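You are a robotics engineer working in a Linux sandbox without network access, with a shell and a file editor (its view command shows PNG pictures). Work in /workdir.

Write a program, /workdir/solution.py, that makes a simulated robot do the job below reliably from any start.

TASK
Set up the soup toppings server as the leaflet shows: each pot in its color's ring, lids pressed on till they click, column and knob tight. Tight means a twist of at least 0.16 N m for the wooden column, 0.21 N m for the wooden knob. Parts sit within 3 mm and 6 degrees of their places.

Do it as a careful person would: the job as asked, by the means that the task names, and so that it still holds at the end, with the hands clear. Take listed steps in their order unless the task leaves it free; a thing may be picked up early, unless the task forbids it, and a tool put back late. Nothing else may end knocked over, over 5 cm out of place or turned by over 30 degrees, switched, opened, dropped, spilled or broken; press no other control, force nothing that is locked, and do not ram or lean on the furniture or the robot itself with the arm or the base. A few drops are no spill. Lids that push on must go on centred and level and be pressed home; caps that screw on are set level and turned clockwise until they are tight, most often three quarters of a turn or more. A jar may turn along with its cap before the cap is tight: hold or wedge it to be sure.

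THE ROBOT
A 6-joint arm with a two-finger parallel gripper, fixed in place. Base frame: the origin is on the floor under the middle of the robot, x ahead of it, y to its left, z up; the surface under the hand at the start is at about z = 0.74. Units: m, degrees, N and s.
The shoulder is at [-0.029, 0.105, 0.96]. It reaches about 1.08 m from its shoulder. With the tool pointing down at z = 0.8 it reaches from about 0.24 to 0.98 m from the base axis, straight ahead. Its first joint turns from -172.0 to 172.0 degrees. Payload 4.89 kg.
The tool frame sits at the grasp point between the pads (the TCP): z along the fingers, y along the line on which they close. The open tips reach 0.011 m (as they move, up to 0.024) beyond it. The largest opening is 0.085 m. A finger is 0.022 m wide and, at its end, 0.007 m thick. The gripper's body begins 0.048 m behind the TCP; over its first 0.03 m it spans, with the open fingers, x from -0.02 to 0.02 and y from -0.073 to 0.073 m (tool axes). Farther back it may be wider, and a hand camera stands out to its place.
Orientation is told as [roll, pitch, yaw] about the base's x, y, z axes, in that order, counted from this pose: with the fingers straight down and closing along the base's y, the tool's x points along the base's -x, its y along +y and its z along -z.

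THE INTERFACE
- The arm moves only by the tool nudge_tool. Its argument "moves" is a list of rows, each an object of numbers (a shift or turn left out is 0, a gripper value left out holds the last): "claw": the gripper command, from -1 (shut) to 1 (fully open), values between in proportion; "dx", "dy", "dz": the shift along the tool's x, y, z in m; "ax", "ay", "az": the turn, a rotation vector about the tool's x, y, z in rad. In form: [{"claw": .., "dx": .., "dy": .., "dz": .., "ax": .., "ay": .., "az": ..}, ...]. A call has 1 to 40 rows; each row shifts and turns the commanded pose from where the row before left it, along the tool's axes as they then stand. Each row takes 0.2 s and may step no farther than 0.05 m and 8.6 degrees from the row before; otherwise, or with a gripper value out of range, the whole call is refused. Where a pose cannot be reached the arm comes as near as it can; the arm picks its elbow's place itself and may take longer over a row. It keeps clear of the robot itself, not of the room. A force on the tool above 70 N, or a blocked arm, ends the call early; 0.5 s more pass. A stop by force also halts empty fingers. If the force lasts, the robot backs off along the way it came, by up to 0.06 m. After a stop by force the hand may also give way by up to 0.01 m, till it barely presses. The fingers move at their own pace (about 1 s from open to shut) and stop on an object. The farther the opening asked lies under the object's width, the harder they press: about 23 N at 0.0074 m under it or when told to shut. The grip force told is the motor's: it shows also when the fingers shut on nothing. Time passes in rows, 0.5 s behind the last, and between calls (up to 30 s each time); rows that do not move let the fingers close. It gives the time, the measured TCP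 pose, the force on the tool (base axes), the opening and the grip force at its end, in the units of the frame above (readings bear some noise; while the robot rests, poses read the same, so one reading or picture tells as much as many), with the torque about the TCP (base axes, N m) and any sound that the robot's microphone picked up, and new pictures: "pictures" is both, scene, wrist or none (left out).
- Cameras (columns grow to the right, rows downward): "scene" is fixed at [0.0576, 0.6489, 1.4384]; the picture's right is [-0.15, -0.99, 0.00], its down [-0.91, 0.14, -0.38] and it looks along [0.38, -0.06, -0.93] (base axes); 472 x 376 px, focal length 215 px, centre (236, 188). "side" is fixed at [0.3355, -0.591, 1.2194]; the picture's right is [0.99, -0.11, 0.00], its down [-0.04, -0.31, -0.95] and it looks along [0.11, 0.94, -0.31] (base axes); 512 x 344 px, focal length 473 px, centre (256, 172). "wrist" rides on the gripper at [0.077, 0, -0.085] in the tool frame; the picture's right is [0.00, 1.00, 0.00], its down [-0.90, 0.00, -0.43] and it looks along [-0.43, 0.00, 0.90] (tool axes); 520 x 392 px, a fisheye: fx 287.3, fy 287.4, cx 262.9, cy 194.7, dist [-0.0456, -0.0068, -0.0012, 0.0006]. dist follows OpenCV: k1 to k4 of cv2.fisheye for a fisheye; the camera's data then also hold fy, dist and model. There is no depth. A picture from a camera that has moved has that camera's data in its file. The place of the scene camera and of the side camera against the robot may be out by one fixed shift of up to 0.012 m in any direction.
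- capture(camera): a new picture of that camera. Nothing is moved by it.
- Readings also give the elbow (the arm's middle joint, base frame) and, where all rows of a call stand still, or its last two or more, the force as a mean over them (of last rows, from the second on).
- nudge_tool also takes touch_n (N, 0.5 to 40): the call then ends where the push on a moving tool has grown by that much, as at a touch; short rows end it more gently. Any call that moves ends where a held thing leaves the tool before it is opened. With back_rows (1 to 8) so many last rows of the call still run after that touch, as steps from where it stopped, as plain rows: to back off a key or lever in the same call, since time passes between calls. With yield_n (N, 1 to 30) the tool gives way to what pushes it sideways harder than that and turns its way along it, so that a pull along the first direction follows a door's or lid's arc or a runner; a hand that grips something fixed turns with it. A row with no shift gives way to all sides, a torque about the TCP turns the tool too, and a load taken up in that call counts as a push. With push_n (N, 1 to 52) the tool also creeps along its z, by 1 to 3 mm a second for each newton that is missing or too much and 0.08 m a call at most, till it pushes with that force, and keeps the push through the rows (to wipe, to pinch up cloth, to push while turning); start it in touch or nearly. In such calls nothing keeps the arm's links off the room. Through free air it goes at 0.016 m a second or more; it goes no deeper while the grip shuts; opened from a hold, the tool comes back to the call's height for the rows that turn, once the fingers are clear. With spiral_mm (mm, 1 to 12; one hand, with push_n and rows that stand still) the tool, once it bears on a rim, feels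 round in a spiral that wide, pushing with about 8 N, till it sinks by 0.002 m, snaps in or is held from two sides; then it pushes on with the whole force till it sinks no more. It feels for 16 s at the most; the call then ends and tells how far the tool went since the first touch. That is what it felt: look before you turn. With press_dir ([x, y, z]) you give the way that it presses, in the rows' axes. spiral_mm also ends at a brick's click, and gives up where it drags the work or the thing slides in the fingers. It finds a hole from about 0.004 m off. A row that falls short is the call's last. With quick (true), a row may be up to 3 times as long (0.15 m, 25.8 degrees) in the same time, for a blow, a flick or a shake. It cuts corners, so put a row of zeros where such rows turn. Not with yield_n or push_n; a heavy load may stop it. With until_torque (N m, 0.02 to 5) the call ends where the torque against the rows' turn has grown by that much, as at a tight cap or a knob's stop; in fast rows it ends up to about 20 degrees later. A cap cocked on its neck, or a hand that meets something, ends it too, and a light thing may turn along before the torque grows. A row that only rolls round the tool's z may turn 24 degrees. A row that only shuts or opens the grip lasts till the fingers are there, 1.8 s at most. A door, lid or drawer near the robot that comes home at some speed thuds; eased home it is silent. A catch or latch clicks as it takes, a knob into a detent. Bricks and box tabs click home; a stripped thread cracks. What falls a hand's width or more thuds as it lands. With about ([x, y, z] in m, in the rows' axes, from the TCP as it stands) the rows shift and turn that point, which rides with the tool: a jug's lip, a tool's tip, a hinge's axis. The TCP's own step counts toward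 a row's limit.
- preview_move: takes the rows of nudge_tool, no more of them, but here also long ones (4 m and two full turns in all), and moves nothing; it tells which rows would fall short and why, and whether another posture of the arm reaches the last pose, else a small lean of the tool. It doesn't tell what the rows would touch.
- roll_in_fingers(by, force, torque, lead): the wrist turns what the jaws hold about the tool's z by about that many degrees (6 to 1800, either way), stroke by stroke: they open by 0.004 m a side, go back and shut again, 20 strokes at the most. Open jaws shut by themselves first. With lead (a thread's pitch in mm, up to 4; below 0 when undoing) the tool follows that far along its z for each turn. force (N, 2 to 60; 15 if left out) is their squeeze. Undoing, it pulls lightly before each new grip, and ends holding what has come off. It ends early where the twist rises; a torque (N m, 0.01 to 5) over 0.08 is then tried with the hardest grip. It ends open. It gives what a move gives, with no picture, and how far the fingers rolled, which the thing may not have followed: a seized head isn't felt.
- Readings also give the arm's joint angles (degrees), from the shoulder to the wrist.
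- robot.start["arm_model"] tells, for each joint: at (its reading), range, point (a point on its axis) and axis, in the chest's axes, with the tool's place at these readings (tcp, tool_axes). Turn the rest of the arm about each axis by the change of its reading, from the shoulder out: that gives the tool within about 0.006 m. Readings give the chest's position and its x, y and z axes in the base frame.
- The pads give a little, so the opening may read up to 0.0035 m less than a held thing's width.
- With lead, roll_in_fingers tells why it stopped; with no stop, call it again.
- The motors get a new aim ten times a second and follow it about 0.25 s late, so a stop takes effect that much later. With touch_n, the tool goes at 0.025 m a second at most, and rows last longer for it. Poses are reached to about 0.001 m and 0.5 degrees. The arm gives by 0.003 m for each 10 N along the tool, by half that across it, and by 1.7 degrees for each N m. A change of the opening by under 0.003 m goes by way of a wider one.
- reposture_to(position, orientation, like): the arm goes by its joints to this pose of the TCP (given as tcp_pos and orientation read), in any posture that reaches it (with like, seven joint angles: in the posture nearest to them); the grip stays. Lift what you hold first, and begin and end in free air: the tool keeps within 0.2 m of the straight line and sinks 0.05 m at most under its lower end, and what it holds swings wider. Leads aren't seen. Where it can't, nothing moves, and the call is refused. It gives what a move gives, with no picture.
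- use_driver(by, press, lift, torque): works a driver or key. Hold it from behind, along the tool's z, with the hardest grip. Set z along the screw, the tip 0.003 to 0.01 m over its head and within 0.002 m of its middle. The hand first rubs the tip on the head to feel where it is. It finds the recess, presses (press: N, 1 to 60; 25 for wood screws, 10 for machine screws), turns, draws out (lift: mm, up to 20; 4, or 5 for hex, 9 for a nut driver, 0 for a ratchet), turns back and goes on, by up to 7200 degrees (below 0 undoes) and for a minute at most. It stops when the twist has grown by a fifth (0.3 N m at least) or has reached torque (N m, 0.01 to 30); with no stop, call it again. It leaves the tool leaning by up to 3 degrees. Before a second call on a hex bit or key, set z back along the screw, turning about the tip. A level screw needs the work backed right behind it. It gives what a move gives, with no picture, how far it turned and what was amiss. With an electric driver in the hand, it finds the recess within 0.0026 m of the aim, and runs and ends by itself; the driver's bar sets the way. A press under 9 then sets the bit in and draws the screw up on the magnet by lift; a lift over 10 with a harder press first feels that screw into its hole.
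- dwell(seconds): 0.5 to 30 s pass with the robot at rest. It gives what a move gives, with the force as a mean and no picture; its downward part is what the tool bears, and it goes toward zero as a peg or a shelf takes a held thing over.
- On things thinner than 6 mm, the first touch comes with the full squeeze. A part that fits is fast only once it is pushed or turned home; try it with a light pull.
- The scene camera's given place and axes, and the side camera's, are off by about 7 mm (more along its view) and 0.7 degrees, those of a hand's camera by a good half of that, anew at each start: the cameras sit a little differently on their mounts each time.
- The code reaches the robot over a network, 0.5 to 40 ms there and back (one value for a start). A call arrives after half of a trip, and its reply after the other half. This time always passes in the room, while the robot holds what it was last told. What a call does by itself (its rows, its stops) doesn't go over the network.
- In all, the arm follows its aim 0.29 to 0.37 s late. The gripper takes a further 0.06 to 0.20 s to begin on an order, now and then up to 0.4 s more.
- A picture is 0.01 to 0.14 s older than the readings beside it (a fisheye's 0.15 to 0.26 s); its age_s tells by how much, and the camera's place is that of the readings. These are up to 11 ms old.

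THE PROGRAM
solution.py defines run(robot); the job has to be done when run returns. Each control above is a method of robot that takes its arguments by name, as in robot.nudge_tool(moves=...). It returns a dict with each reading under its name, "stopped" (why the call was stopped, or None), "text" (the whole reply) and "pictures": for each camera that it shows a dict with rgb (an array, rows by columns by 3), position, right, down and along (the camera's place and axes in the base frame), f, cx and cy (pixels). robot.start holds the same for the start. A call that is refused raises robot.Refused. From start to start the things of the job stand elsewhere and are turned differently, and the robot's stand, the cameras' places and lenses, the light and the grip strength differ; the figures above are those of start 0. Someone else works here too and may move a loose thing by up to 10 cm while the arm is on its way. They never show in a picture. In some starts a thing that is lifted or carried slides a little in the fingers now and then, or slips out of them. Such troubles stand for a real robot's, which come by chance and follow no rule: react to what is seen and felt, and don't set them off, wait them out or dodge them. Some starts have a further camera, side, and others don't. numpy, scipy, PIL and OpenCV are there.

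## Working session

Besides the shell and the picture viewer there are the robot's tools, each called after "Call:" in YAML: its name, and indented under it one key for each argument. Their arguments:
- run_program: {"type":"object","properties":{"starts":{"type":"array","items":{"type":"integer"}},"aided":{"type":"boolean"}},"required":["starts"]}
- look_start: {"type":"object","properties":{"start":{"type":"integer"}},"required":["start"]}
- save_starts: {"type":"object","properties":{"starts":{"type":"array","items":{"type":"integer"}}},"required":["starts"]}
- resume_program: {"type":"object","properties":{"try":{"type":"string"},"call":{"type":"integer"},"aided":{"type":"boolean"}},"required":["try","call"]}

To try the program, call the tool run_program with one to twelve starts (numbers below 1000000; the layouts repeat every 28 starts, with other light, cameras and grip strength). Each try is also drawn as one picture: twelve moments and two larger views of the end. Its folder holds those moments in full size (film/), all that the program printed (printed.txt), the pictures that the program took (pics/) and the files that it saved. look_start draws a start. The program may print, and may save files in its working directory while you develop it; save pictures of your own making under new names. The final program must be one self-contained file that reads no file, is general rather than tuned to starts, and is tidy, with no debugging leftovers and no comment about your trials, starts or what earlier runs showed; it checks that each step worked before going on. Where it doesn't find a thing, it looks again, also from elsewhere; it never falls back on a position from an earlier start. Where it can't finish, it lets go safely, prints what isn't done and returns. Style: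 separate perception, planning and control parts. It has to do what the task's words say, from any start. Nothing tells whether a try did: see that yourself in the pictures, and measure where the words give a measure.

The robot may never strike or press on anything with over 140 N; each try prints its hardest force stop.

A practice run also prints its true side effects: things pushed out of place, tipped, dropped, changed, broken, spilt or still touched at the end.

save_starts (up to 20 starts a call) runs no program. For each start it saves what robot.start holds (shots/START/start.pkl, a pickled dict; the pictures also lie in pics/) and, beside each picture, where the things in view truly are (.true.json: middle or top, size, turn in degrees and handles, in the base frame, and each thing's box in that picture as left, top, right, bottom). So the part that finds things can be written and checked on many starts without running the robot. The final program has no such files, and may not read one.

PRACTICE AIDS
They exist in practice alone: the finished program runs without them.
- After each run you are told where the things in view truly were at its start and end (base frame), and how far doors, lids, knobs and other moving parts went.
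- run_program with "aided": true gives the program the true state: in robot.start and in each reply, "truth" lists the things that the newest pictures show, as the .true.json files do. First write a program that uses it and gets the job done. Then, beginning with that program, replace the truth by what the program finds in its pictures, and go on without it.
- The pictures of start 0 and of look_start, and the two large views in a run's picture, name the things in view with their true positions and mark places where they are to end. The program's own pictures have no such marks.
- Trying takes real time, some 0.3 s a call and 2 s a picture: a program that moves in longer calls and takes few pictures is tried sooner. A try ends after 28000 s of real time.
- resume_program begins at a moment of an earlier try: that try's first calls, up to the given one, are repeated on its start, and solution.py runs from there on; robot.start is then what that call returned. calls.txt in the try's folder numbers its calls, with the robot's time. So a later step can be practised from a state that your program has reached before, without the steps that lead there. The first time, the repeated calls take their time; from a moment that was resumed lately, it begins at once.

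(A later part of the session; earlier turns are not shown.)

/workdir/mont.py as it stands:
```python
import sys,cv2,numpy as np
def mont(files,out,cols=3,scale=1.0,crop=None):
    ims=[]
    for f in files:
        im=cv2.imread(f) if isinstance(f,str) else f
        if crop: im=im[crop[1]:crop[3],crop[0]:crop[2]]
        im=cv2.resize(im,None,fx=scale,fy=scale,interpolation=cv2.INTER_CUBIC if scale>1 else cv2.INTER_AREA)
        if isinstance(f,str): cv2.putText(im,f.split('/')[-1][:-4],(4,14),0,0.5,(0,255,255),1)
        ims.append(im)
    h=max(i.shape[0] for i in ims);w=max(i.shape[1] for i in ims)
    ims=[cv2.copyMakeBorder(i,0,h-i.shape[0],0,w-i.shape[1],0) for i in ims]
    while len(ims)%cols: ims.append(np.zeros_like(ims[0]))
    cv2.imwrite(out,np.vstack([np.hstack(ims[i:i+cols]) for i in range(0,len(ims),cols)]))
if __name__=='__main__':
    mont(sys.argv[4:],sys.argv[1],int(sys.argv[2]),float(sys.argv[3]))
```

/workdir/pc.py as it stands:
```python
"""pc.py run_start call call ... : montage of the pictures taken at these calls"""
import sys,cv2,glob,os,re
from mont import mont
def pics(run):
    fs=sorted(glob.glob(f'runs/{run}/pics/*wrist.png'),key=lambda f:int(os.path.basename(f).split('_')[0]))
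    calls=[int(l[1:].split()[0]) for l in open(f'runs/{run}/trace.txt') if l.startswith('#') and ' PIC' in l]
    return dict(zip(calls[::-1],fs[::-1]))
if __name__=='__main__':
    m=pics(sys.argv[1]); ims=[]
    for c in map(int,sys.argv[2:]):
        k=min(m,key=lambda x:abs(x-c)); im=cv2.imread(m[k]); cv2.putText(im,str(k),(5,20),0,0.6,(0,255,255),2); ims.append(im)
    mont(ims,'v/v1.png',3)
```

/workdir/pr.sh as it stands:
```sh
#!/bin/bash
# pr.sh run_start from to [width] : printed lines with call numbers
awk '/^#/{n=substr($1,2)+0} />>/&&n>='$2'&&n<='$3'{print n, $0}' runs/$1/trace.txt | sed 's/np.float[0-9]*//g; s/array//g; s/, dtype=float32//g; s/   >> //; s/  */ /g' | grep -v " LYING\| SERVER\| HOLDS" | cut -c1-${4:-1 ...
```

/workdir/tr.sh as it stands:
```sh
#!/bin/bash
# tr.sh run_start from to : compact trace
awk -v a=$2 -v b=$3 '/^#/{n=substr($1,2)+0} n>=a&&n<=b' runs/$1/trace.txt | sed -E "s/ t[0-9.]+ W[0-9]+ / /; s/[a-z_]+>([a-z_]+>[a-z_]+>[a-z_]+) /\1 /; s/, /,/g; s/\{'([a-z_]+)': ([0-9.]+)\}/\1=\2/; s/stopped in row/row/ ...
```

```bash
cd /workdir; ./tr.sh 030_start5 525 740 170 | head -150
```

```text
#525 inspect>look_from>view [0.7081,0.2872,0.9073] [38.3,-0.1,10.0] F[0.27,0.29,0.02] T[-0.02,-0.01,0.02] w0.0599 PIC 
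#526 look_from>travel [0.7139,0.2551,0.8345] [37.8,0.1,10.0] F[0.7,0.5,-0.7] T[0.02,-0.01,0.0] w0.0599 
#527 inspect>look_from>view [0.7139,0.2553,0.8346] [37.7,0.1,10.0] F[0.27,0.11,0.13] T[-0.02,-0.02,0.0] w0.0599 PIC 
 >> EXAMINE dish [0.6962 0.3503 0.7479] [-0.4 -0.9 0.6] t0 m0.87
 >> GRIP dish seat cost 7.2 pitch 38 open 0.016 turn -110
#528 grasp>travel [0.7125,0.255,0.8327] [38.1,0.0,10.0] F[-0.5,-0.1,0.2] T[-0.03,0.02,-0.04] w0.0157 
#529 take>grasp touch_n=3 [0.7043,0.2962,0.7814] [38.1,0.0,10.0] F[-0.6,1.1,-0.6] T[0.03,0.01,-0.01] w0.0157 
#530 grasp>settle touch_n=4 [0.7056,0.2972,0.7769] [38.1,0.0,10.0] F[0.4,0.1,0.0] T[-0.02,-0.01,-0.01] w0.0157 
#531 grasp>settle>slide touch_n=4 [0.7055,0.2969,0.7778] [38.1,0.0,10.0] F[0.3,0.0,0.4] T[-0.02,0.01,0.0] w0.0157 
#532 take>grasp>set_opening [0.7055,0.2973,0.7783] [38.4,0.0,10.0] F[0.07,0.71,1.15] T[0.16,-0.02,-0.07] w0.0045 
#533 pick_up>take [0.7051,0.2968,0.8125] [38.1,0.0,10.0] F[-0.4,0.4,-0.3] T[-0.06,-0.02,-0.02] w0.0045 
#534 install>set_in>_bring_in [0.5307,0.4312,0.937] [37.9,-0.1,27.9] F[0.6,0.2,-0.7] T[-0.02,0.0,-0.03] w0.0169 
 >> Dropped dish 8/11 r=0.04
 >> The dish slipped out of the fingers; looking for it.
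#535 install>find_dropped>set_opening [0.5309,0.4311,0.937] [37.9,-0.1,27.9] F[0.17,0.04,0.1] T[-0.02,0.02,-0.02] w0.0116 
#536 find_dropped>withdraw [0.5528,0.3937,0.9929] [37.9,-0.1,27.9] F[0.7,0.0,-0.5] T[-0.03,0.01,-0.01] w0.0116 
#537 find_dropped>check_seated>view [0.5527,0.3938,0.9928] [37.9,-0.1,27.9] F[-0.06,-0.17,0.06] T[0.04,-0.01,-0.01] w0.0116 PIC 
 >> SEATED dish [-1.9 -3. -2.2] 0.14
#538 look_from>travel [0.5061,0.457,1.0226] [0.2,-10.1,86.7] F[-0.2,-0.2,-0.1] T[0.0,0.0,-0.01] w0.0854 
#539 look_at>look_from>view [0.5062,0.4569,1.0227] [0.2,-10.1,86.6] F[-0.12,-0.31,-0.27] T[0.01,-0.02,-0.01] w0.0854 PIC 
 >> SEATED dish [-3.4 0.1 -1.5] 0.09
#540 look_from>travel [0.4878,0.4743,1.0208] [-0.4,-10.2,6.9] F[-1.0,-0.3,-0.2] T[0.0,-0.03,0.0] w0.0854 
#541 look_at>look_from>view [0.4879,0.4743,1.0209] [-0.4,-10.2,7.0] F[-0.07,0.18,-0.26] T[-0.01,0.02,-0.01] w0.0854 PIC 
 >> SEATED dish [-3.1 -2.9 -6.7] 0.11
#542 look_from>travel [0.5295,0.4919,0.9794] [-0.1,-4.8,-76.5] F[-0.6,-0.7,1.0] T[-0.01,-0.01,-0.03] w0.0854 
#543 look_at>look_from>view [0.5295,0.4919,0.9796] [0.0,-4.8,-76.4] F[-0.02,-0.13,0.2] T[0.0,-0.03,0.02] w0.0854 PIC 
#544 look_from>travel [0.492,0.4687,0.978] [0.0,-8.1,-16.4] F[0.4,-0.1,0.4] T[-0.01,-0.01,0.0] w0.0854 
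#545 look_at>look_from>view [0.4921,0.4686,0.978] [0.0,-8.1,-16.5] F[0.3,-0.1,0.13] T[-0.01,0.02,-0.01] w0.0854 PIC 
#546 look_from>travel [0.5655,0.48,1.0191] [0.0,15.3,43.5] F[0.2,-0.6,0.6] T[-0.03,-0.01,0.04] w0.0854 
#547 look_at>look_from>view [0.5654,0.4801,1.0191] [0.0,15.3,43.5] F[0.27,-0.18,-0.2] T[-0.05,-0.01,-0.02] w0.0854 PIC 
#548 look_from>travel [0.4924,0.413,0.9738] [0.3,-12.3,43.5] F[0.6,0.8,-0.1] T[-0.01,0.03,-0.01] w0.0854 
#549 look_at>look_from>view [0.4924,0.4131,0.9736] [0.3,-12.2,43.5] F[0.04,-0.32,-0.06] T[0.01,0.01,-0.03] w0.0854 PIC 
#550 look_from>travel [0.5524,0.4048,0.9784] [-0.1,-7.8,103.5] F[-0.1,0.2,-0.1] T[0.0,-0.03,-0.01] w0.0854 
#551 look_at>look_from>view [0.5523,0.4049,0.9785] [-0.2,-7.8,103.4] F[0.04,0.27,-0.2] T[-0.01,0.02,-0.01] w0.0854 PIC 
#552 look_from>travel [0.5757,0.4443,0.9803] [-0.1,-5.1,163.4] F[0.0,-0.5,-0.1] T[-0.01,0.01,0.01] w0.0854 
#553 look_at>look_from>view [0.5757,0.4442,0.9803] [-0.1,-5.1,163.3] F[-0.01,0.09,-0.24] T[-0.01,0.0,-0.01] w0.0854 PIC 
 >> WHERE dish ['[0.642 0.339 0.758] t180 m0.71']
#554 look_from>travel [0.6507,0.3357,0.8643] [-0.1,-4.9,-14.4] F[0.2,-0.2,-0.4] T[0.0,0.01,0.04] w0.0854 
#555 look_at>look_from>view [0.6508,0.3356,0.8643] [-0.1,-4.9,-14.5] F[0.35,-0.15,-0.32] T[-0.02,-0.01,-0.01] w0.0854 PIC 
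#556 look_from>travel [0.6452,0.3465,0.8639] [-0.1,-4.9,60.1] F[0.0,0.4,-0.3] T[0.01,0.02,-0.02] w0.0854 
#557 look_at>look_from>view [0.6452,0.3464,0.864] [-0.1,-4.9,60.0] F[0.2,-0.04,0.16] T[0.0,0.02,0.01] w0.0854 PIC 
 >> EXAMINE dish [0.6423 0.3387 0.769 ] [-0.5 -0.1 1.5] t180 m0.46
 >> GRIP dish seat None
 >> GRIP dish seat None
 >> GRIP dish stand None
 >> GRIP dish stand None
 >> GRIP dish lay None
 >> GRIP dish lay None
#558 look_from>travel [0.6423,0.3768,0.9815] [0.1,-4.8,-89.5] F[-0.3,1.1,0.0] T[0.02,0.0,0.04] w0.0854 
#559 look_at>look_from>view [0.6425,0.3767,0.9814] [0.0,-4.8,-89.5] F[0.03,-0.07,-0.24] T[0.01,-0.01,0.02] w0.0854 PIC 
#560 look_from>travel [0.5986,0.3633,0.9762] [-0.2,-8.0,-29.6] F[0.0,-0.3,0.6] T[-0.01,0.01,0.0] w0.0854 
#561 look_at>look_from>view [0.5987,0.3632,0.9761] [-0.2,-8.0,-29.7] F[-0.34,0.14,-0.24] T[-0.02,-0.03,-0.01] w0.0854 PIC 
#562 look_from>travel [0.6729,0.3573,1.0212] [0.0,15.0,29.9] F[-0.7,0.5,-0.2] T[-0.04,0.03,-0.04] w0.0854 
#563 look_at>look_from>view [0.6728,0.3573,1.0214] [0.0,14.9,29.9] F[-0.01,0.13,0.12] T[0.0,-0.02,-0.01] w0.0854 PIC 
#564 look_from>travel [0.5865,0.3041,0.9725] [0.0,-12.0,30.3] F[-0.2,0.1,-0.2] T[0.02,0.05,-0.01] w0.0854 
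#565 look_at>look_from>view [0.5865,0.3042,0.9724] [0.0,-11.9,30.3] F[0.19,0.06,0.15] T[0.02,0.01,-0.01] w0.0854 PIC 
#566 look_from>travel [0.6425,0.2904,0.9797] [-0.2,-7.9,90.2] F[-0.1,-0.5,-0.3] T[0.0,0.04,0.0] w0.0854 
#567 look_at>look_from>view [0.6424,0.2904,0.9798] [-0.2,-7.9,90.2] F[-0.17,0.26,0.37] T[-0.04,0.01,0.0] w0.0854 PIC 
#568 look_from>travel [0.6744,0.3197,0.9793] [-0.2,-5.3,150.4] F[-0.8,-0.3,-0.3] T[0.02,0.01,0.02] w0.0854 
#569 look_at>look_from>view [0.6744,0.3196,0.9794] [-0.3,-5.3,150.3] F[-0.18,-0.04,0.3] T[0.02,-0.03,0.01] w0.0854 PIC 
 >> WHERE dish ['[0.642 0.339 0.759] t180 m0.63']
#570 look_from>travel [0.6498,0.3361,0.8656] [-0.4,-5.0,-14.8] F[-0.7,0.4,-0.1] T[0.01,0.01,-0.03] w0.0854 
#571 look_at>look_from>view [0.6499,0.3361,0.8658] [-0.4,-5.0,-14.7] F[-0.15,-0.08,0.25] T[0.03,-0.01,0.0] w0.0854 PIC 
#572 look_from>travel [0.645,0.3444,0.8653] [-0.1,-5.3,60.1] F[0.5,0.7,-0.1] T[0.01,-0.01,-0.04] w0.0854 
#573 look_at>look_from>view [0.645,0.3444,0.8652] [0.0,-5.3,60.0] F[-0.1,-0.11,0.18] T[-0.02,-0.01,0.01] w0.0854 PIC 
 >> EXAMINE dish [0.6421 0.3387 0.7695] [-0.2 -0.2 1. ] t180 m0.48
 >> GRIP dish seat None
 >> GRIP dish seat None
 >> GRIP dish stand None
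 >> GRIP dish stand None
 >> GRIP dish lay None
 >> GRIP dish lay None
#574 drag>travel [0.6422,0.3387,0.8666] [0.1,0.0,20.2] F[-0.1,-0.4,0.0] T[0.0,-0.01,-0.02] w0.0 
#575 pick_up>drag touch_n=3 [0.642,0.3389,0.8046] [-0.4,0.3,19.8] F[-0.2,-0.2,0.1] T[0.0,-0.01,-0.02] w0.0 
#576 pick_up>drag>slide touch_n=2 [0.6424,0.3389,0.7936] [-0.4,0.2,19.8] F[0.2,1.1,-0.9] T[-0.05,-0.01,0.01] w0.0 row 8: touch 
#577 install>pick_up>drag {'push_n': 4,'press_dir': [-0.003490651415223732,0.0069812177657347626,0.9999695385116512]} [0.6424,0.3389,0.7936] [-0.4,0.2,19.8] F[-1.37,-0.23
#578 pick_up>drag>slide {'touch_n': 10,'push_n': 4,'press_dir': [-0.003490651415223732,0.0069812177657347626,0.9999695385116512]} [0.6115,0.2881,0.7858] [-0.4,0.2,19.8] F
#579 pick_up>drag>slide [0.6114,0.288,0.7906] [-0.4,0.2,19.8] F[0.3,-0.9,0.2] T[0.02,-0.02,-0.01] w0.0 
#580 drag>withdraw [0.6123,0.2868,0.8594] [-0.4,0.2,19.8] F[0.2,0.3,0.7] T[-0.03,0.03,0.02] w0.0 
#581 look_from>travel [0.6127,0.3269,0.981] [0.0,-4.9,-92.5] F[1.1,-0.1,-0.5] T[0.0,-0.04,0.02] w0.0849 
#582 look_at>look_from>view [0.6128,0.3268,0.9809] [0.0,-4.9,-92.5] F[0.08,0.06,0.01] T[-0.03,0.03,-0.02] w0.0849 PIC 
#583 look_from>travel [0.5697,0.3127,0.9783] [0.0,-7.9,-32.5] F[-0.5,-0.2,0.2] T[0.03,-0.01,-0.03] w0.0849 
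#584 look_at>look_from>view [0.5698,0.3127,0.9784] [0.1,-7.9,-32.6] F[0.1,-0.15,-0.26] T[0.0,-0.01,-0.02] w0.0849 PIC 
#585 look_from>travel [0.6442,0.3042,1.0203] [0.0,15.0,27.7] F[1.0,-0.5,-0.1] T[0.0,0.01,0.0] w0.0849 
#586 look_at>look_from>view [0.6441,0.3042,1.0203] [0.0,14.9,27.7] F[-0.25,0.64,0.02] T[-0.02,0.02,-0.02] w0.0849 PIC 
#587 look_from>travel [0.5538,0.2552,0.9744] [-0.1,-12.0,27.5] F[-0.1,0.4,-0.8] T[0.03,0.02,-0.01] w0.0849 
#588 look_at>look_from>view [0.5538,0.2552,0.9744] [-0.1,-11.9,27.5] F[-0.32,-0.24,0.21] T[0.01,0.0,-0.02] w0.0849 PIC 
#589 look_from>travel [0.6108,0.2383,0.976] [0.2,-7.8,87.1] F[0.3,0.1,0.2] T[-0.01,0.02,0.01] w0.0849 
#590 look_at>look_from>view [0.6107,0.2384,0.9761] [0.2,-7.8,87.0] F[0.13,0.23,-0.07] T[-0.01,0.04,0.03] w0.0849 PIC 
#591 look_from>travel [0.643,0.2662,0.9812] [-0.3,-5.1,147.7] F[0.7,-0.4,-0.1] T[-0.01,0.01,0.0] w0.0849 
#592 look_at>look_from>view [0.643,0.2661,0.9813] [-0.3,-5.1,147.7] F[-0.05,-0.27,-0.24] T[0.0,0.02,-0.02] w0.0849 PIC 
 >> WHERE dish ['[0.642 0.339 0.759] t180 m0.61']
#593 look_from>travel [0.6501,0.3365,0.8644] [-0.3,-5.0,-14.7] F[0.9,-0.1,0.3] T[-0.02,0.01,0.0] w0.0849 
#594 look_at>look_from>view [0.6502,0.3364,0.8646] [-0.3,-5.0,-14.6] F[0.06,-0.05,-0.12] T[0.04,-0.01,-0.03] w0.0849 PIC 
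#595 look_from>travel [0.6469,0.3452,0.8659] [-0.1,-5.5,60.0] F[0.2,0.3,-0.2] T[-0.01,-0.01,0.02] w0.0849 
#596 look_at>look_from>view [0.6469,0.3452,0.8658] [-0.1,-5.5,59.9] F[-0.09,-0.07,-0.16] T[0.0,-0.01,-0.02] w0.0849 PIC 
 >> EXAMINE dish [0.6421 0.3388 0.7696] [-0.2 -0.3 0.9] t180 m0.46
 >> GRIP dish seat None
 >> GRIP dish seat None
 >> GRIP dish stand None
 >> GRIP dish stand None
 >> GRIP dish lay None
 >> GRIP dish lay None
#597 drag>travel [0.6416,0.3383,0.8666] [0.0,0.2,20.0] F[0.8,-0.1,0.1] T[0.03,-0.01,-0.02] w0.0 
#598 pick_up>drag touch_n=3 [0.6415,0.3381,0.805] [0.0,0.2,20.1] F[0.7,-0.5,-0.5] T[0.05,0.0,0.02] w0.0 
#599 pick_up>drag>slide touch_n=2 [0.6417,0.3385,0.7937] [0.0,0.2,20.1] F[0.5,-0.3,-0.2] T[-0.02,-0.02,0.03] w0.0 row 8: touch 
#600 install>pick_up>drag {'push_n': 4,'press_dir': [-0.0034906514152237317,-0.0,0.9999939076577903]} [0.6417,0.3386,0.7937] [0.0,0.1,20.1] F[-1.17,-0.38,3.89] T[0.03,-0.
#601 pick_up>drag>slide {'touch_n': 10,'push_n': 4,'press_dir': [-0.0034906514152237317,-0.0,0.9999939076577903]} [0.6442,0.3347,0.7937] [0.0,0.2,20.0] F[-0.7,1.2,1.8] T[
#602 pick_up>drag>slide [0.6441,0.3347,0.7976] [0.0,0.2,20.1] F[0.8,0.0,0.6] T[-0.03,0.01,-0.01] w0.0 
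#603 drag>withdraw [0.6437,0.3337,0.8686] [0.0,0.2,20.1] F[0.3,-0.1,-0.5] T[-0.01,-0.04,-0.01] w0.0 
#604 look_from>travel [0.6756,0.3252,0.9783] [0.1,-4.9,-94.9] F[-0.5,0.6,-0.2] T[0.01,0.0,0.0] w0.0852 
#605 look_at>look_from>view [0.6756,0.3251,0.9782] [0.1,-4.9,-94.9] F[0.02,0.02,0.07] T[-0.05,0.04,0.0] w0.0852 PIC 
#606 look_from>travel [0.6313,0.3156,0.9781] [0.0,-8.1,-35.0] F[-0.2,0.3,0.3] T[0.03,0.0,-0.01] w0.0852 
#607 look_at>look_from>view [0.6313,0.3155,0.978] [0.0,-8.1,-35.0] F[0.16,-0.04,-0.37] T[0.02,-0.01,0.02] w0.0852 PIC 
#608 look_from>travel [0.7059,0.3018,1.0207] [-0.1,15.0,25.1] F[-0.5,-0.7,0.1] T[-0.03,0.0,0.01] w0.0852 
#609 look_at>look_from>view [0.706,0.3019,1.0206] [-0.1,15.0,25.0] F[0.22,-0.05,0.14] T[0.0,0.03,0.02] w0.0852 PIC 
#610 look_from>travel [0.6136,0.2599,0.9732] [0.1,-11.7,25.1] F[-0.6,-0.8,0.0] T[-0.03,-0.02,-0.03] w0.0852 
#611 look_at>look_from>view [0.6137,0.26,0.9732] [0.1,-11.7,25.0] F[0.18,0.13,-0.09] T[0.0,-0.01,0.0] w0.0852 PIC 
#612 look_from>travel [0.6678,0.2357,0.9777] [-0.3,-8.1,85.4] F[-0.4,0.6,0.5] T[-0.01,-0.04,0.0] w0.0852 
#613 look_at>look_from>view [0.6678,0.2358,0.9778] [-0.3,-8.1,85.3] F[-0.11,0.31,-0.16] T[-0.01,0.01,0.0] w0.0852 PIC 
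#614 look_from>travel [0.7025,0.2649,0.9804] [-0.1,-5.1,145.4] F[-0.6,0.3,-0.5] T[0.01,0.01,-0.02] w0.0852 
#615 look_at>look_from>view [0.7024,0.2649,0.9805] [-0.1,-5.1,145.3] F[-0.08,0.12,-0.06] T[-0.02,0.02,-0.01] w0.0852 PIC 
 >> WHERE dish ['[0.642 0.339 0.759] t180 m0.61']
#616 look_from>travel [0.6487,0.3375,0.8656] [-0.2,-5.0,-14.9] F[0.8,0.4,1.0] T[-0.02,-0.02,-0.01] w0.0852 
#617 look_at>look_from>view [0.6485,0.3376,0.8653] [-0.2,-5.0,-14.8] F[0.13,-0.05,0.1] T[0.0,-0.01,-0.01] w0.0852 PIC 
#618 look_from>travel [0.6457,0.3441,0.8654] [0.2,-5.3,59.9] F[0.3,0.1,-0.2] T[-0.02,0.02,-0.01] w0.0852 
#619 look_at>look_from>view [0.6457,0.3441,0.8654] [0.2,-5.3,59.8] F[-0.02,0.04,0.14] T[0.0,-0.02,-0.01] w0.0852 PIC 
 >> EXAMINE dish [0.642 0.3388 0.7695] [-0.1 -0.2 1. ] t180 m0.49
 >> GRIP dish seat None
 >> GRIP dish seat None
 >> GRIP dish stand None
 >> GRIP dish stand None
 >> GRIP dish lay None
 >> GRIP dish lay None
#620 drag>travel [0.6417,0.3391,0.8663] [-0.2,0.2,20.3] F[-0.7,-0.8,0.1] T[0.02,0.02,0.0] w0.0 
#621 pick_up>drag touch_n=3 [0.6421,0.3386,0.8058] [0.3,0.0,19.9] F[-0.2,0.0,-0.4] T[-0.02,0.0,0.02] w0.0 
#622 pick_up>drag>slide touch_n=2 [0.6422,0.3389,0.7938] [0.3,0.0,19.9] F[0.5,-0.4,-0.1] T[-0.03,0.03,-0.02] w0.0 row 9: touch 
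#623 install>pick_up>drag {'push_n': 4,'press_dir': [-0.0,-0.00523596383141958,0.9999862922474269]} [0.6423,0.339,0.7938] [0.3,0.0,19.9] F[-1.06,-0.39,4.22] T[0.0,0.04,0.
#624 pick_up>drag>slide {'touch_n': 10,'push_n': 4,'press_dir': [-0.0,-0.00523596383141958,0.9999862922474269]} [0.6444,0.3392,0.7938] [0.3,0.0,19.9] F[0.3,0.6,0.4] T[0.0
#625 pick_up>drag>slide [0.6443,0.3391,0.7979] [0.3,0.0,19.9] F[0.2,0.7,0.1] T[0.02,-0.03,0.0] w0.0 
#626 drag>withdraw [0.6436,0.3382,0.8673] [0.3,0.0,19.9] F[0.1,-0.2,0.1] T[-0.02,-0.03,-0.04] w0.0 
#627 look_from>travel [0.7042,0.3779,0.9795] [-0.1,-5.1,-92.1] F[-0.2,-0.4,-0.3] T[0.01,0.0,0.05] w0.0854 
#628 look_at>look_from>view [0.7041,0.378,0.9796] [-0.1,-5.1,-92.1] F[0.0,0.1,-0.18] T[-0.03,-0.02,-0.02] w0.0854 PIC 
#629 look_from>travel [0.6601,0.3651,0.9785] [0.1,-8.0,-32.4] F[0.3,0.0,0.2] T[-0.01,-0.02,0.01] w0.0854 
#630 look_at>look_from>view [0.6603,0.3651,0.9785] [0.1,-8.0,-32.4] F[0.01,0.04,-0.39] T[0.0,0.01,-0.02] w0.0854 PIC 
#631 look_from>travel [0.733,0.3547,1.0201] [-0.1,15.0,27.9] F[0.4,0.8,0.2] T[-0.01,-0.01,-0.01] w0.0854 
#632 look_at>look_from>view [0.7329,0.3548,1.02] [-0.1,15.0,27.9] F[0.03,-0.13,-0.02] T[0.01,0.02,0.02] w0.0854 PIC 
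#633 look_from>travel [0.6458,0.309,0.9733] [0.3,-12.1,27.8] F[0.6,-0.1,0.3] T[0.01,-0.02,-0.01] w0.0854 
#634 look_at>look_from>view [0.6458,0.3091,0.9732] [0.3,-12.1,27.8] F[-0.04,-0.15,0.04] T[-0.02,-0.01,-0.01] w0.0854 PIC 
#635 look_from>travel [0.6993,0.2882,0.9794] [0.0,-7.6,87.6] F[-0.1,0.0,-0.5] T[-0.02,0.0,0.0] w0.0854 
```

```bash
cd /workdir; python pc.py 030_start5 525 537 549 555 557 571
```

```text
(no output)
```

View /workdir/v/v1.png

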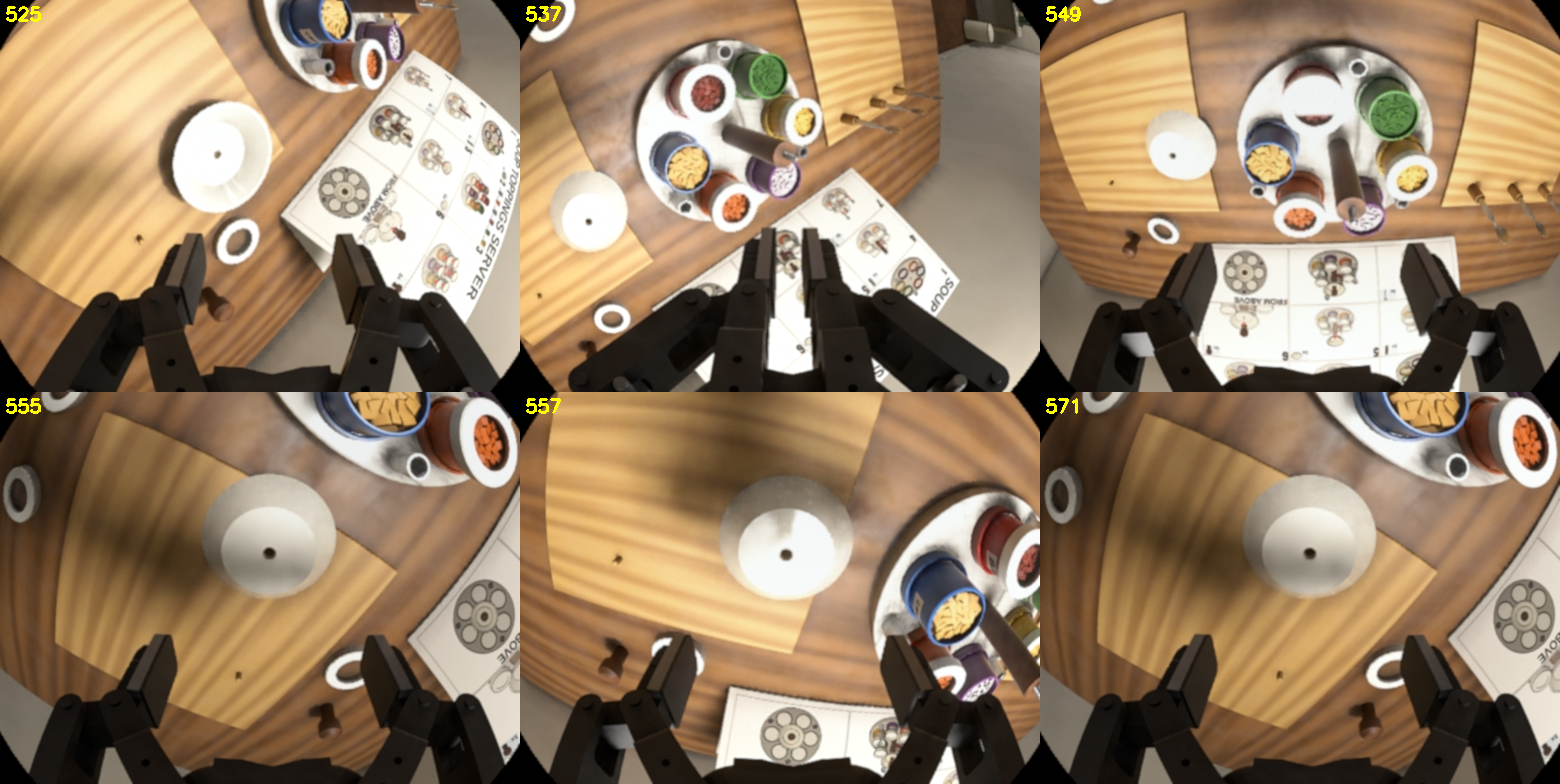

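```bash
cd /workdir; ./pr.sh 030_start9 795 1310 150 | grep -v "GRIP.*None\| PERCH " | head -90; python pc.py 030_start9 803 815 822 824 1125 1133 1140 1142 1144
```

```text
795 EXAMINE knob [0.6847 0.2052 0.74 ] [-0.5 0.2 0. ] t0 m0.66
795 GRIP knob seat cost 0.2 pitch 0 open 0.042 turn 90
801 Dropped knob 13/17 r=0.08
801 The knob slipped out of the fingers; looking for it.
804 SEATED knob [ 0.6 -2.1 0.2] 0.02
806 SEATED knob [-2.9 0.3 0.8] 0.04
808 SEATED knob [ 2.9 2.3 -0.1] 0.02
820 WHERE knob ['[0.521 0.51 0.754] t90 m0.42']
828 EXAMINE knob [0.5027 0.4968 0.7539] [-0. 0.1 -0.1] t89 m0.47
828 Moved knob False
841 WHERE knob ['[0.521 0.51 0.754] t90 m0.40']
849 EXAMINE knob [0.5027 0.4969 0.7539] [-0.1 0.2 0. ] t90 m0.50
849 Moved knob False
868 WHERE knob ['[0.526 0.501 0.76 ] t111 m0.42', '[0.32 0.675 0.76 ] t103 m0.38']
876 EXAMINE knob [0.5102 0.4861 0.7681] NONE
884 EXAMINE knob [0.3085 0.6557 0.7654] NONE
884 PERCHES knob ['[0.525 0.502 0.752] t89 m0.43']
893 EXAMINE knob [0.507 0.4871 0.7514] [-0.2 0.5 -2. ] P t81 m0.48
893 Moved knob False
912 WHERE knob ['[0.528 0.503 0.761] t116 m0.41']
920 EXAMINE knob [0.5131 0.4888 0.7709] NONE
920 PERCHES knob ['[0.527 0.503 0.757] t116 m0.42']
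928 EXAMINE knob [0.5126 0.4888 0.7665] NONE
941 WHERE knob ['[0.527 0.503 0.754] t89 m0.44']
950 EXAMINE knob [0.5093 0.4884 0.7535] [-0.5 0.2 0.1] t89 m0.43
950 Moved knob False
969 WHERE knob ['[0.526 0.502 0.76 ] t112 m0.38']
977 EXAMINE knob [0.51 0.4877 0.7685] NONE
977 PERCHES knob ['[0.525 0.502 0.751] t82 m0.42']
985 EXAMINE knob [0.5079 0.4871 0.7483] [-0.3 0.2 1.2] P t81 m0.45
985 Moved knob False
1004 WHERE knob []
1004 PERCHES knob []
1016 WHERE knob ['[0.514 0.496 0.753] t80 m0.42']
1025 EXAMINE knob [0.494 0.4858 0.749 ] [-0.1 0.4 -0.2] t78 m0.45
1025 Moved knob False
1044 WHERE knob ['[0.511 0.498 0.753] t79 m0.43']
1052 EXAMINE knob [0.4951 0.4826 0.7489] [-0.3 0.6 -0. ] t78 m0.39
1052 Moved knob False
1071 WHERE knob []
1071 PERCHES knob ['[0.514 0.488 0.754] t102 m0.37']
1078 EXAMINE knob [0.4988 0.4713 0.7589] [-0.8 -0.4 -9.4] P t81 m0.48
1078 Moved knob False
1098 WHERE knob ['[0.511 0.488 0.753] t82 m0.38']
1105 EXAMINE knob [0.4963 0.4709 0.7502] [-0.6 0.7 -0.8] t81 m0.43
1105 Gave up: the knob cannot be gripped where it is
1107 Done: stack.
1107 GRIP spoon seat cost 3.1 pitch 0 open 0.032 turn -50
1111 EXAMINE spoon [0.3396 0.8133 0.748 ] [-0.1 -0.2 0. ] t0 m0.45
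1111 INBOWL 0.71
1111 GRIP spoon seat cost 2.7 pitch 0 open 0.032 turn -50
1117 Dropped spoon 7/10 r=0.12
1117 The spoon slipped out of the fingers; looking for it.
1123 BOWL 34 0.18 [ 1.5 -1.8 0. ]
1127 BOWL 22 0.09 [-1.5 -1.8 0. ]
1131 BOWL -164 0.24 [-0.3 0.3 0. ]
1143 WHERE spoon []
1143 PERCHES spoon []
1155 WHERE spoon []
1155 PERCHES spoon ['[0.534 0.739 0.748] t93 m0.39', '[0.577 0.702 0.752] t85 m0.34', '[0.558 0.719 0.75 ] t88 m0.33']
1163 EXAMINE spoon [0.5775 0.7019 0.7514] [1.9 0.8 2.9] P t98 m0.28
1163 INBOWL 0.35
1171 EXAMINE spoon [0.5336 0.7401 0.7473] [ 18.7 -14.3 0.9] P t93 m0.28
1171 INBOWL 0.33
1179 EXAMINE spoon [0.601 0.6813 0.749 ] [-17.1 18. 6.5] P t99 m0.29
1179 INBOWL 0.27
1200 WHERE spoon ['[0.52 0.673 0.745] t94 m0.46']
1209 EXAMINE spoon [0.4714 0.7038 0.7488] [ 3.4 -0.4 -4.3] t88 m0.52
1209 INBOWL 0.7
1209 Moved spoon False
1221 WHERE spoon []
1221 PERCHES spoon ['[0.596 0.686 0.747] t91 m0.36', '[0.659 0.633 0.747] t89 m0.35']
1227 EXAMINE spoon [0.5539 0.725 0.7479] [ 0.9 -0.8 5.1] P t97 m0.28
1227 INBOWL 0.26
1234 EXAMINE spoon [0.7038 0.5961 0.7463] [-72.4 61. 6.8] P t98 m0.28
1234 INBOWL 0.33
1247 WHERE spoon []
1247 PERCHES spoon ['[0.593 0.688 0.749] t90 m0.35', '[0.559 0.719 0.75 ] t88 m0.32', '[0.524 0.745 0.744] t97 m0.28']
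1255 EXAMINE spoon [0.5502 0.7273 0.7488] [ 4.2 -3.4 6.4] P t99 m0.28
1255 INBOWL 0.3
1263 EXAMINE spoon [0.6021 0.6808 0.7484] [-18.1 18.8 6.5] P t99 m0.29
1263 INBOWL 0.25
1271 EXAMINE spoon [0.569 0.7101 0.7509] [11.5 -8.1 3.9] P t99 m0.27
1271 INBOWL 0.32
1292 WHERE spoon ['[0.52 0.673 0.745] t93 m0.47']
1301 EXAMINE spoon [0.4716 0.704 0.7484] [ 3.1 -0.1 -4. ] t88 m0.47
1301 INBOWL 0.67
1301 Moved spoon False
1301 Gave up: the spoon cannot be gripped where it is
1303 GRIP spoon seat cost 2.0 pitch 8 open 0.032 turn 0
```

View /workdir/v/v1.png

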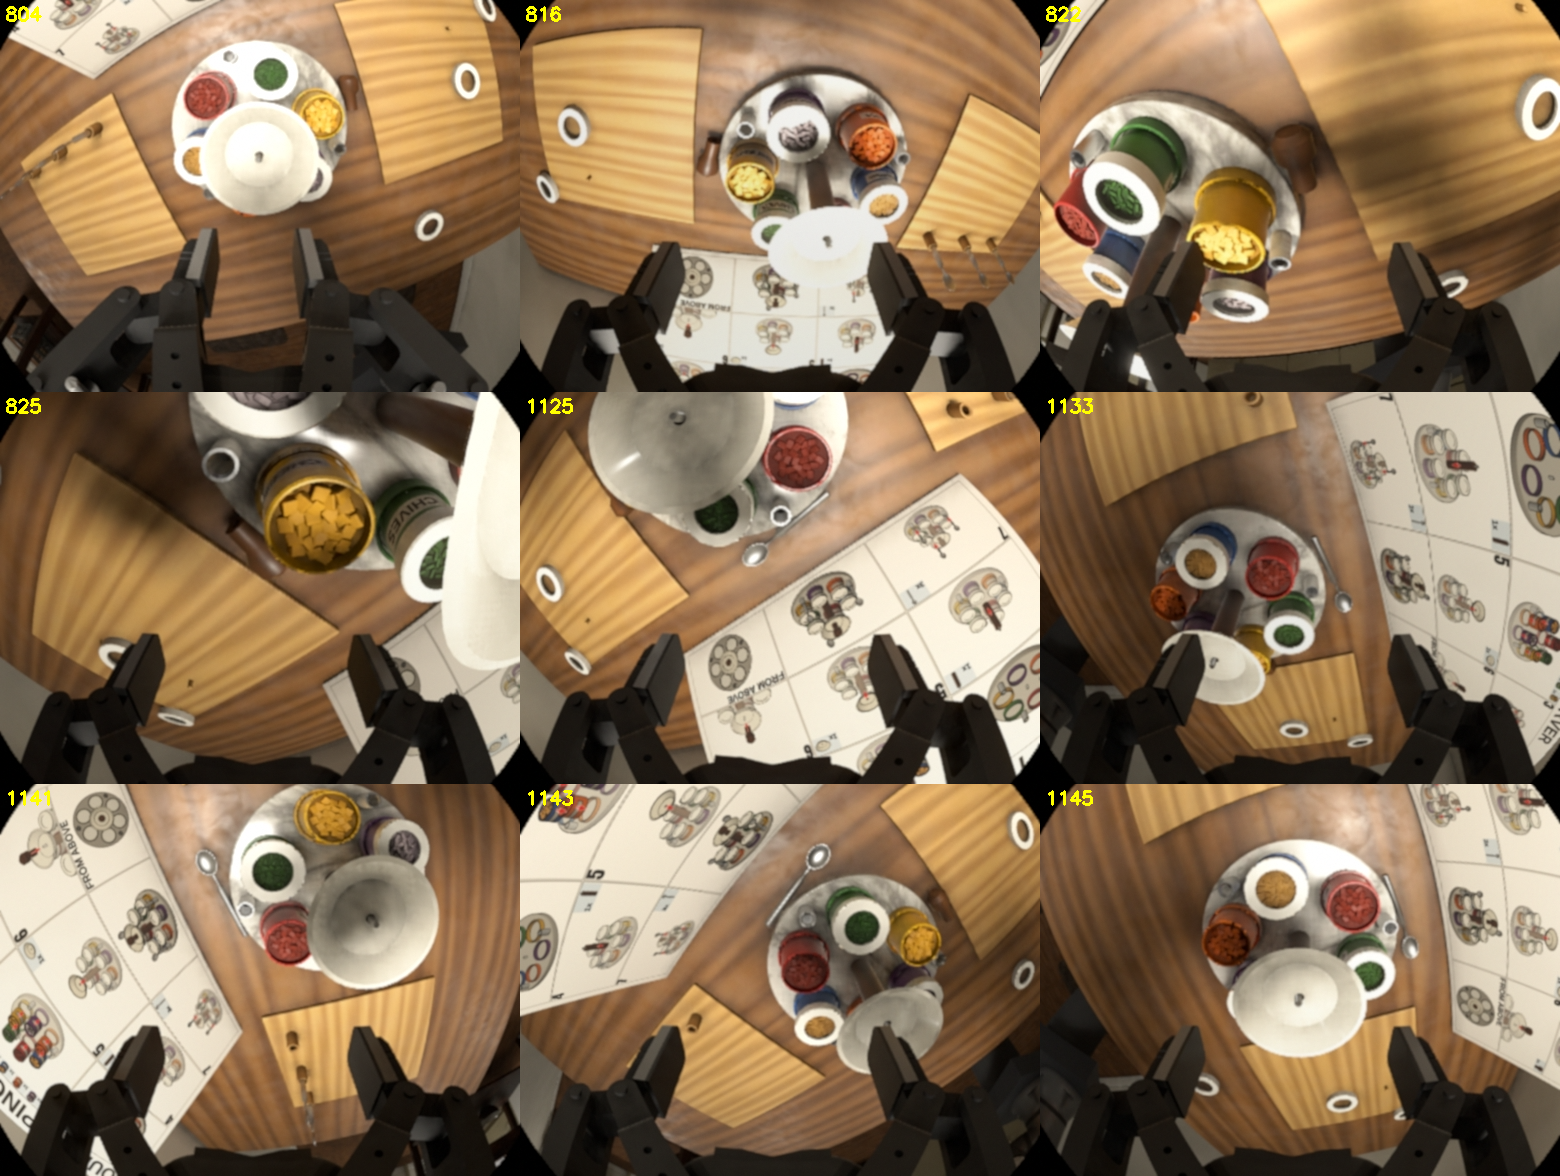

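```bash
cd /workdir; for r in $(ls runs | cut -d_ -f1 | sort -u); do n=$(ls -d runs/${r}_* | wc -l); d=$(cat runs/${r}_*/printed.txt | grep -c "Dropped "); echo "$r n=$n forced=$d :" $(cat runs/${r}_*/printed.txt | grep -oE "[a-z]+ (slipped out|is not where|does not sit|does not go)" | sort | uniq -c | tr -s ' \n' ' '); done
```

```text
003 n=1 forced=0 :
004 n=1 forced=0 :
005 n=1 forced=0 :
006 n=1 forced=0 :
007 n=1 forced=0 :
008 n=1 forced=0 :
009 n=1 forced=0 :
010 n=1 forced=0 :
011 n=4 forced=0 :
012 n=12 forced=0 :
013 n=1 forced=0 :
014 n=2 forced=0 : 1 lid slipped out 4 pot does not sit 1 pot is not where
015 n=12 forced=0 : 9 dish does not sit 4 dish is not where 1 dish slipped out 1 pot is not where 2 spoon does not go
016 n=6 forced=0 : 1 spoon is not where
017 n=12 forced=0 : 2 column does not go 1 column slipped out 5 lid does not sit 1 lid is not where 2 lid slipped out 1 part slipped out 2 pot is not where 1 spoon does not go
018 n=6 forced=5 : 2 column slipped out 1 dish does not sit 1 dish is not where 1 dish slipped out 1 lid is not where 1 pot slipped out 1 spoon is not where 2 spoon slipped out
019 n=6 forced=27 : 4 column slipped out 2 dish slipped out 2 knob slipped out 4 lid slipped out 8 pot slipped out 7 spoon slipped out
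020 n=8 forced=0 : 1 lid is not where 3 pot is not where 3 pot slipped out 1 spoon slipped out
021 n=8 forced=72 : 1 lid does not go 1 pot is not where 2 spoon does not sit 4 spoon is not where
022 n=2 forced=0 :
023 n=8 forced=0 : 1 column slipped out 4 lid is not where 2 lid slipped out 4 pot is not where 4 pot slipped out
024 n=1 forced=0 :
025 n=8 forced=0 : 2 lid is not where 2 pot slipped out
026 n=6 forced=0 : 1 knob slipped out 1 lid is not where 2 pot is not where 1 pot slipped out 2 spoon does not go 2 spoon does not sit 2 spoon is not where
027 n=3 forced=0 : 1 knob slipped out 1 pot slipped out
028 n=4 forced=0 : 1 pot is not where 3 pot slipped out 2 spoon does not go
029 n=1 forced=0 :
030 n=6 forced=46 : 4 pot is not where
cat: 'runs/003_*/printed.txt': No such file or directory
```

```bash
cd /workdir; ./pr.sh 030_start13 845 915 170 | grep -v "GRIP.*None" | head -50; python pc.py 030_start13 855 859 867 871 873 875
```

```text
849 Dropped spoon 8/18 r=0.09
849 The spoon slipped out of the fingers; looking for it.
863 WHERE spoon []
863 PERCH [0.385 0.501 0.79 ] 48 [0.395 0.494 0.774] 72 0.38 True
863 PERCH [0.394 0.501 0.771] 72 [0.397 0.491 0.767] 83 0.42 True
863 PERCH [0.379 0.513 0.786] 48 [0.385 0.517 0.771] 115 0.29 True
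863 PERCH [0.379 0.516 0.782] 132 [0.385 0.516 0.771] 114 0.29 True
863 PERCH [0.385 0.507 0.785] 132 [0.394 0.498 0.771] 73 0.38 True
863 PERCH [0.388 0.522 0.763] 108 [0.388 0.517 0.765] 92 0.37 True
863 PERCH [0.391 0.51 0.767] 72 [0.388 0.517 0.765] 92 0.36 True
863 PERCH [0.394 0.495 0.786] 48 [0.396 0.493 0.771] 76 0.39 True
863 PERCH [0.382 0.525 0.773] 120 [0.387 0.522 0.762] 116 0.32 True
863 PERCH [0.391 0.51 0.767] 108 [0.388 0.517 0.765] 93 0.37 True
863 PERCH [0.373 0.504 0.789] 48 [0.383 0.501 0.79 ] 136 0.16 True
863 PERCH [0.379 0.492 0.793] 42 [0.391 0.491 0.793] 47 0.24 True
863 PERCHES spoon ['[0.397 0.491 0.767] t83 m0.42']
871 EXAMINE spoon [0.3801 0.5461 0.7597] [ 0.4 -1.3 2.8] P t81 m0.28
871 INBOWL 0.23
884 WHERE spoon []
884 PERCH [0.392 0.506 0.768] 72 [0.393 0.506 0.763] 92 0.34 True
884 PERCH [0.383 0.503 0.79 ] 48 [0.392 0.502 0.774] 76 0.33 True
884 PERCH [0.383 0.515 0.782] 132 [0.384 0.518 0.774] 116 0.27 True
884 PERCH [0.389 0.515 0.765] 108 [0.393 0.505 0.766] 88 0.36 True
884 PERCH [0.395 0.494 0.782] 54 [0.397 0.49 0.767] 87 0.43 True
884 PERCH [0.389 0.518 0.764] 78 [0.393 0.506 0.764] 92 0.34 True
884 PERCH [0.383 0.506 0.786] 132 [0.389 0.509 0.773] 74 0.29 True
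884 PERCH [0.386 0.527 0.762] 102 [0.391 0.511 0.766] 86 0.34 True
884 PERCH [0.38 0.512 0.786] 48 [0.384 0.521 0.774] 116 0.27 True
884 PERCH [0.401 0.491 0.789] 48 [0.4 0.486 0.78 ] 40 0.28 False
884 PERCH [0.389 0.524 0.773] 84 [0.385 0.528 0.763] 88 0.29 False
884 PERCH [0.38 0.473 0.819] 48 [0.386 0.468 0.808] 138 0.2 True
884 PERCHES spoon ['[0.397 0.49 0.767] t87 m0.43']
892 EXAMINE spoon [0.381 0.545 0.7637] [-0.1 -0.7 1.4] P t91 m0.31
892 INBOWL 0.22
913 WHERE spoon []
913 Gave up: the spoon is not to be seen
914 GRIP spoon seat cost 0.7 pitch 0 open 0.032 turn 0
```

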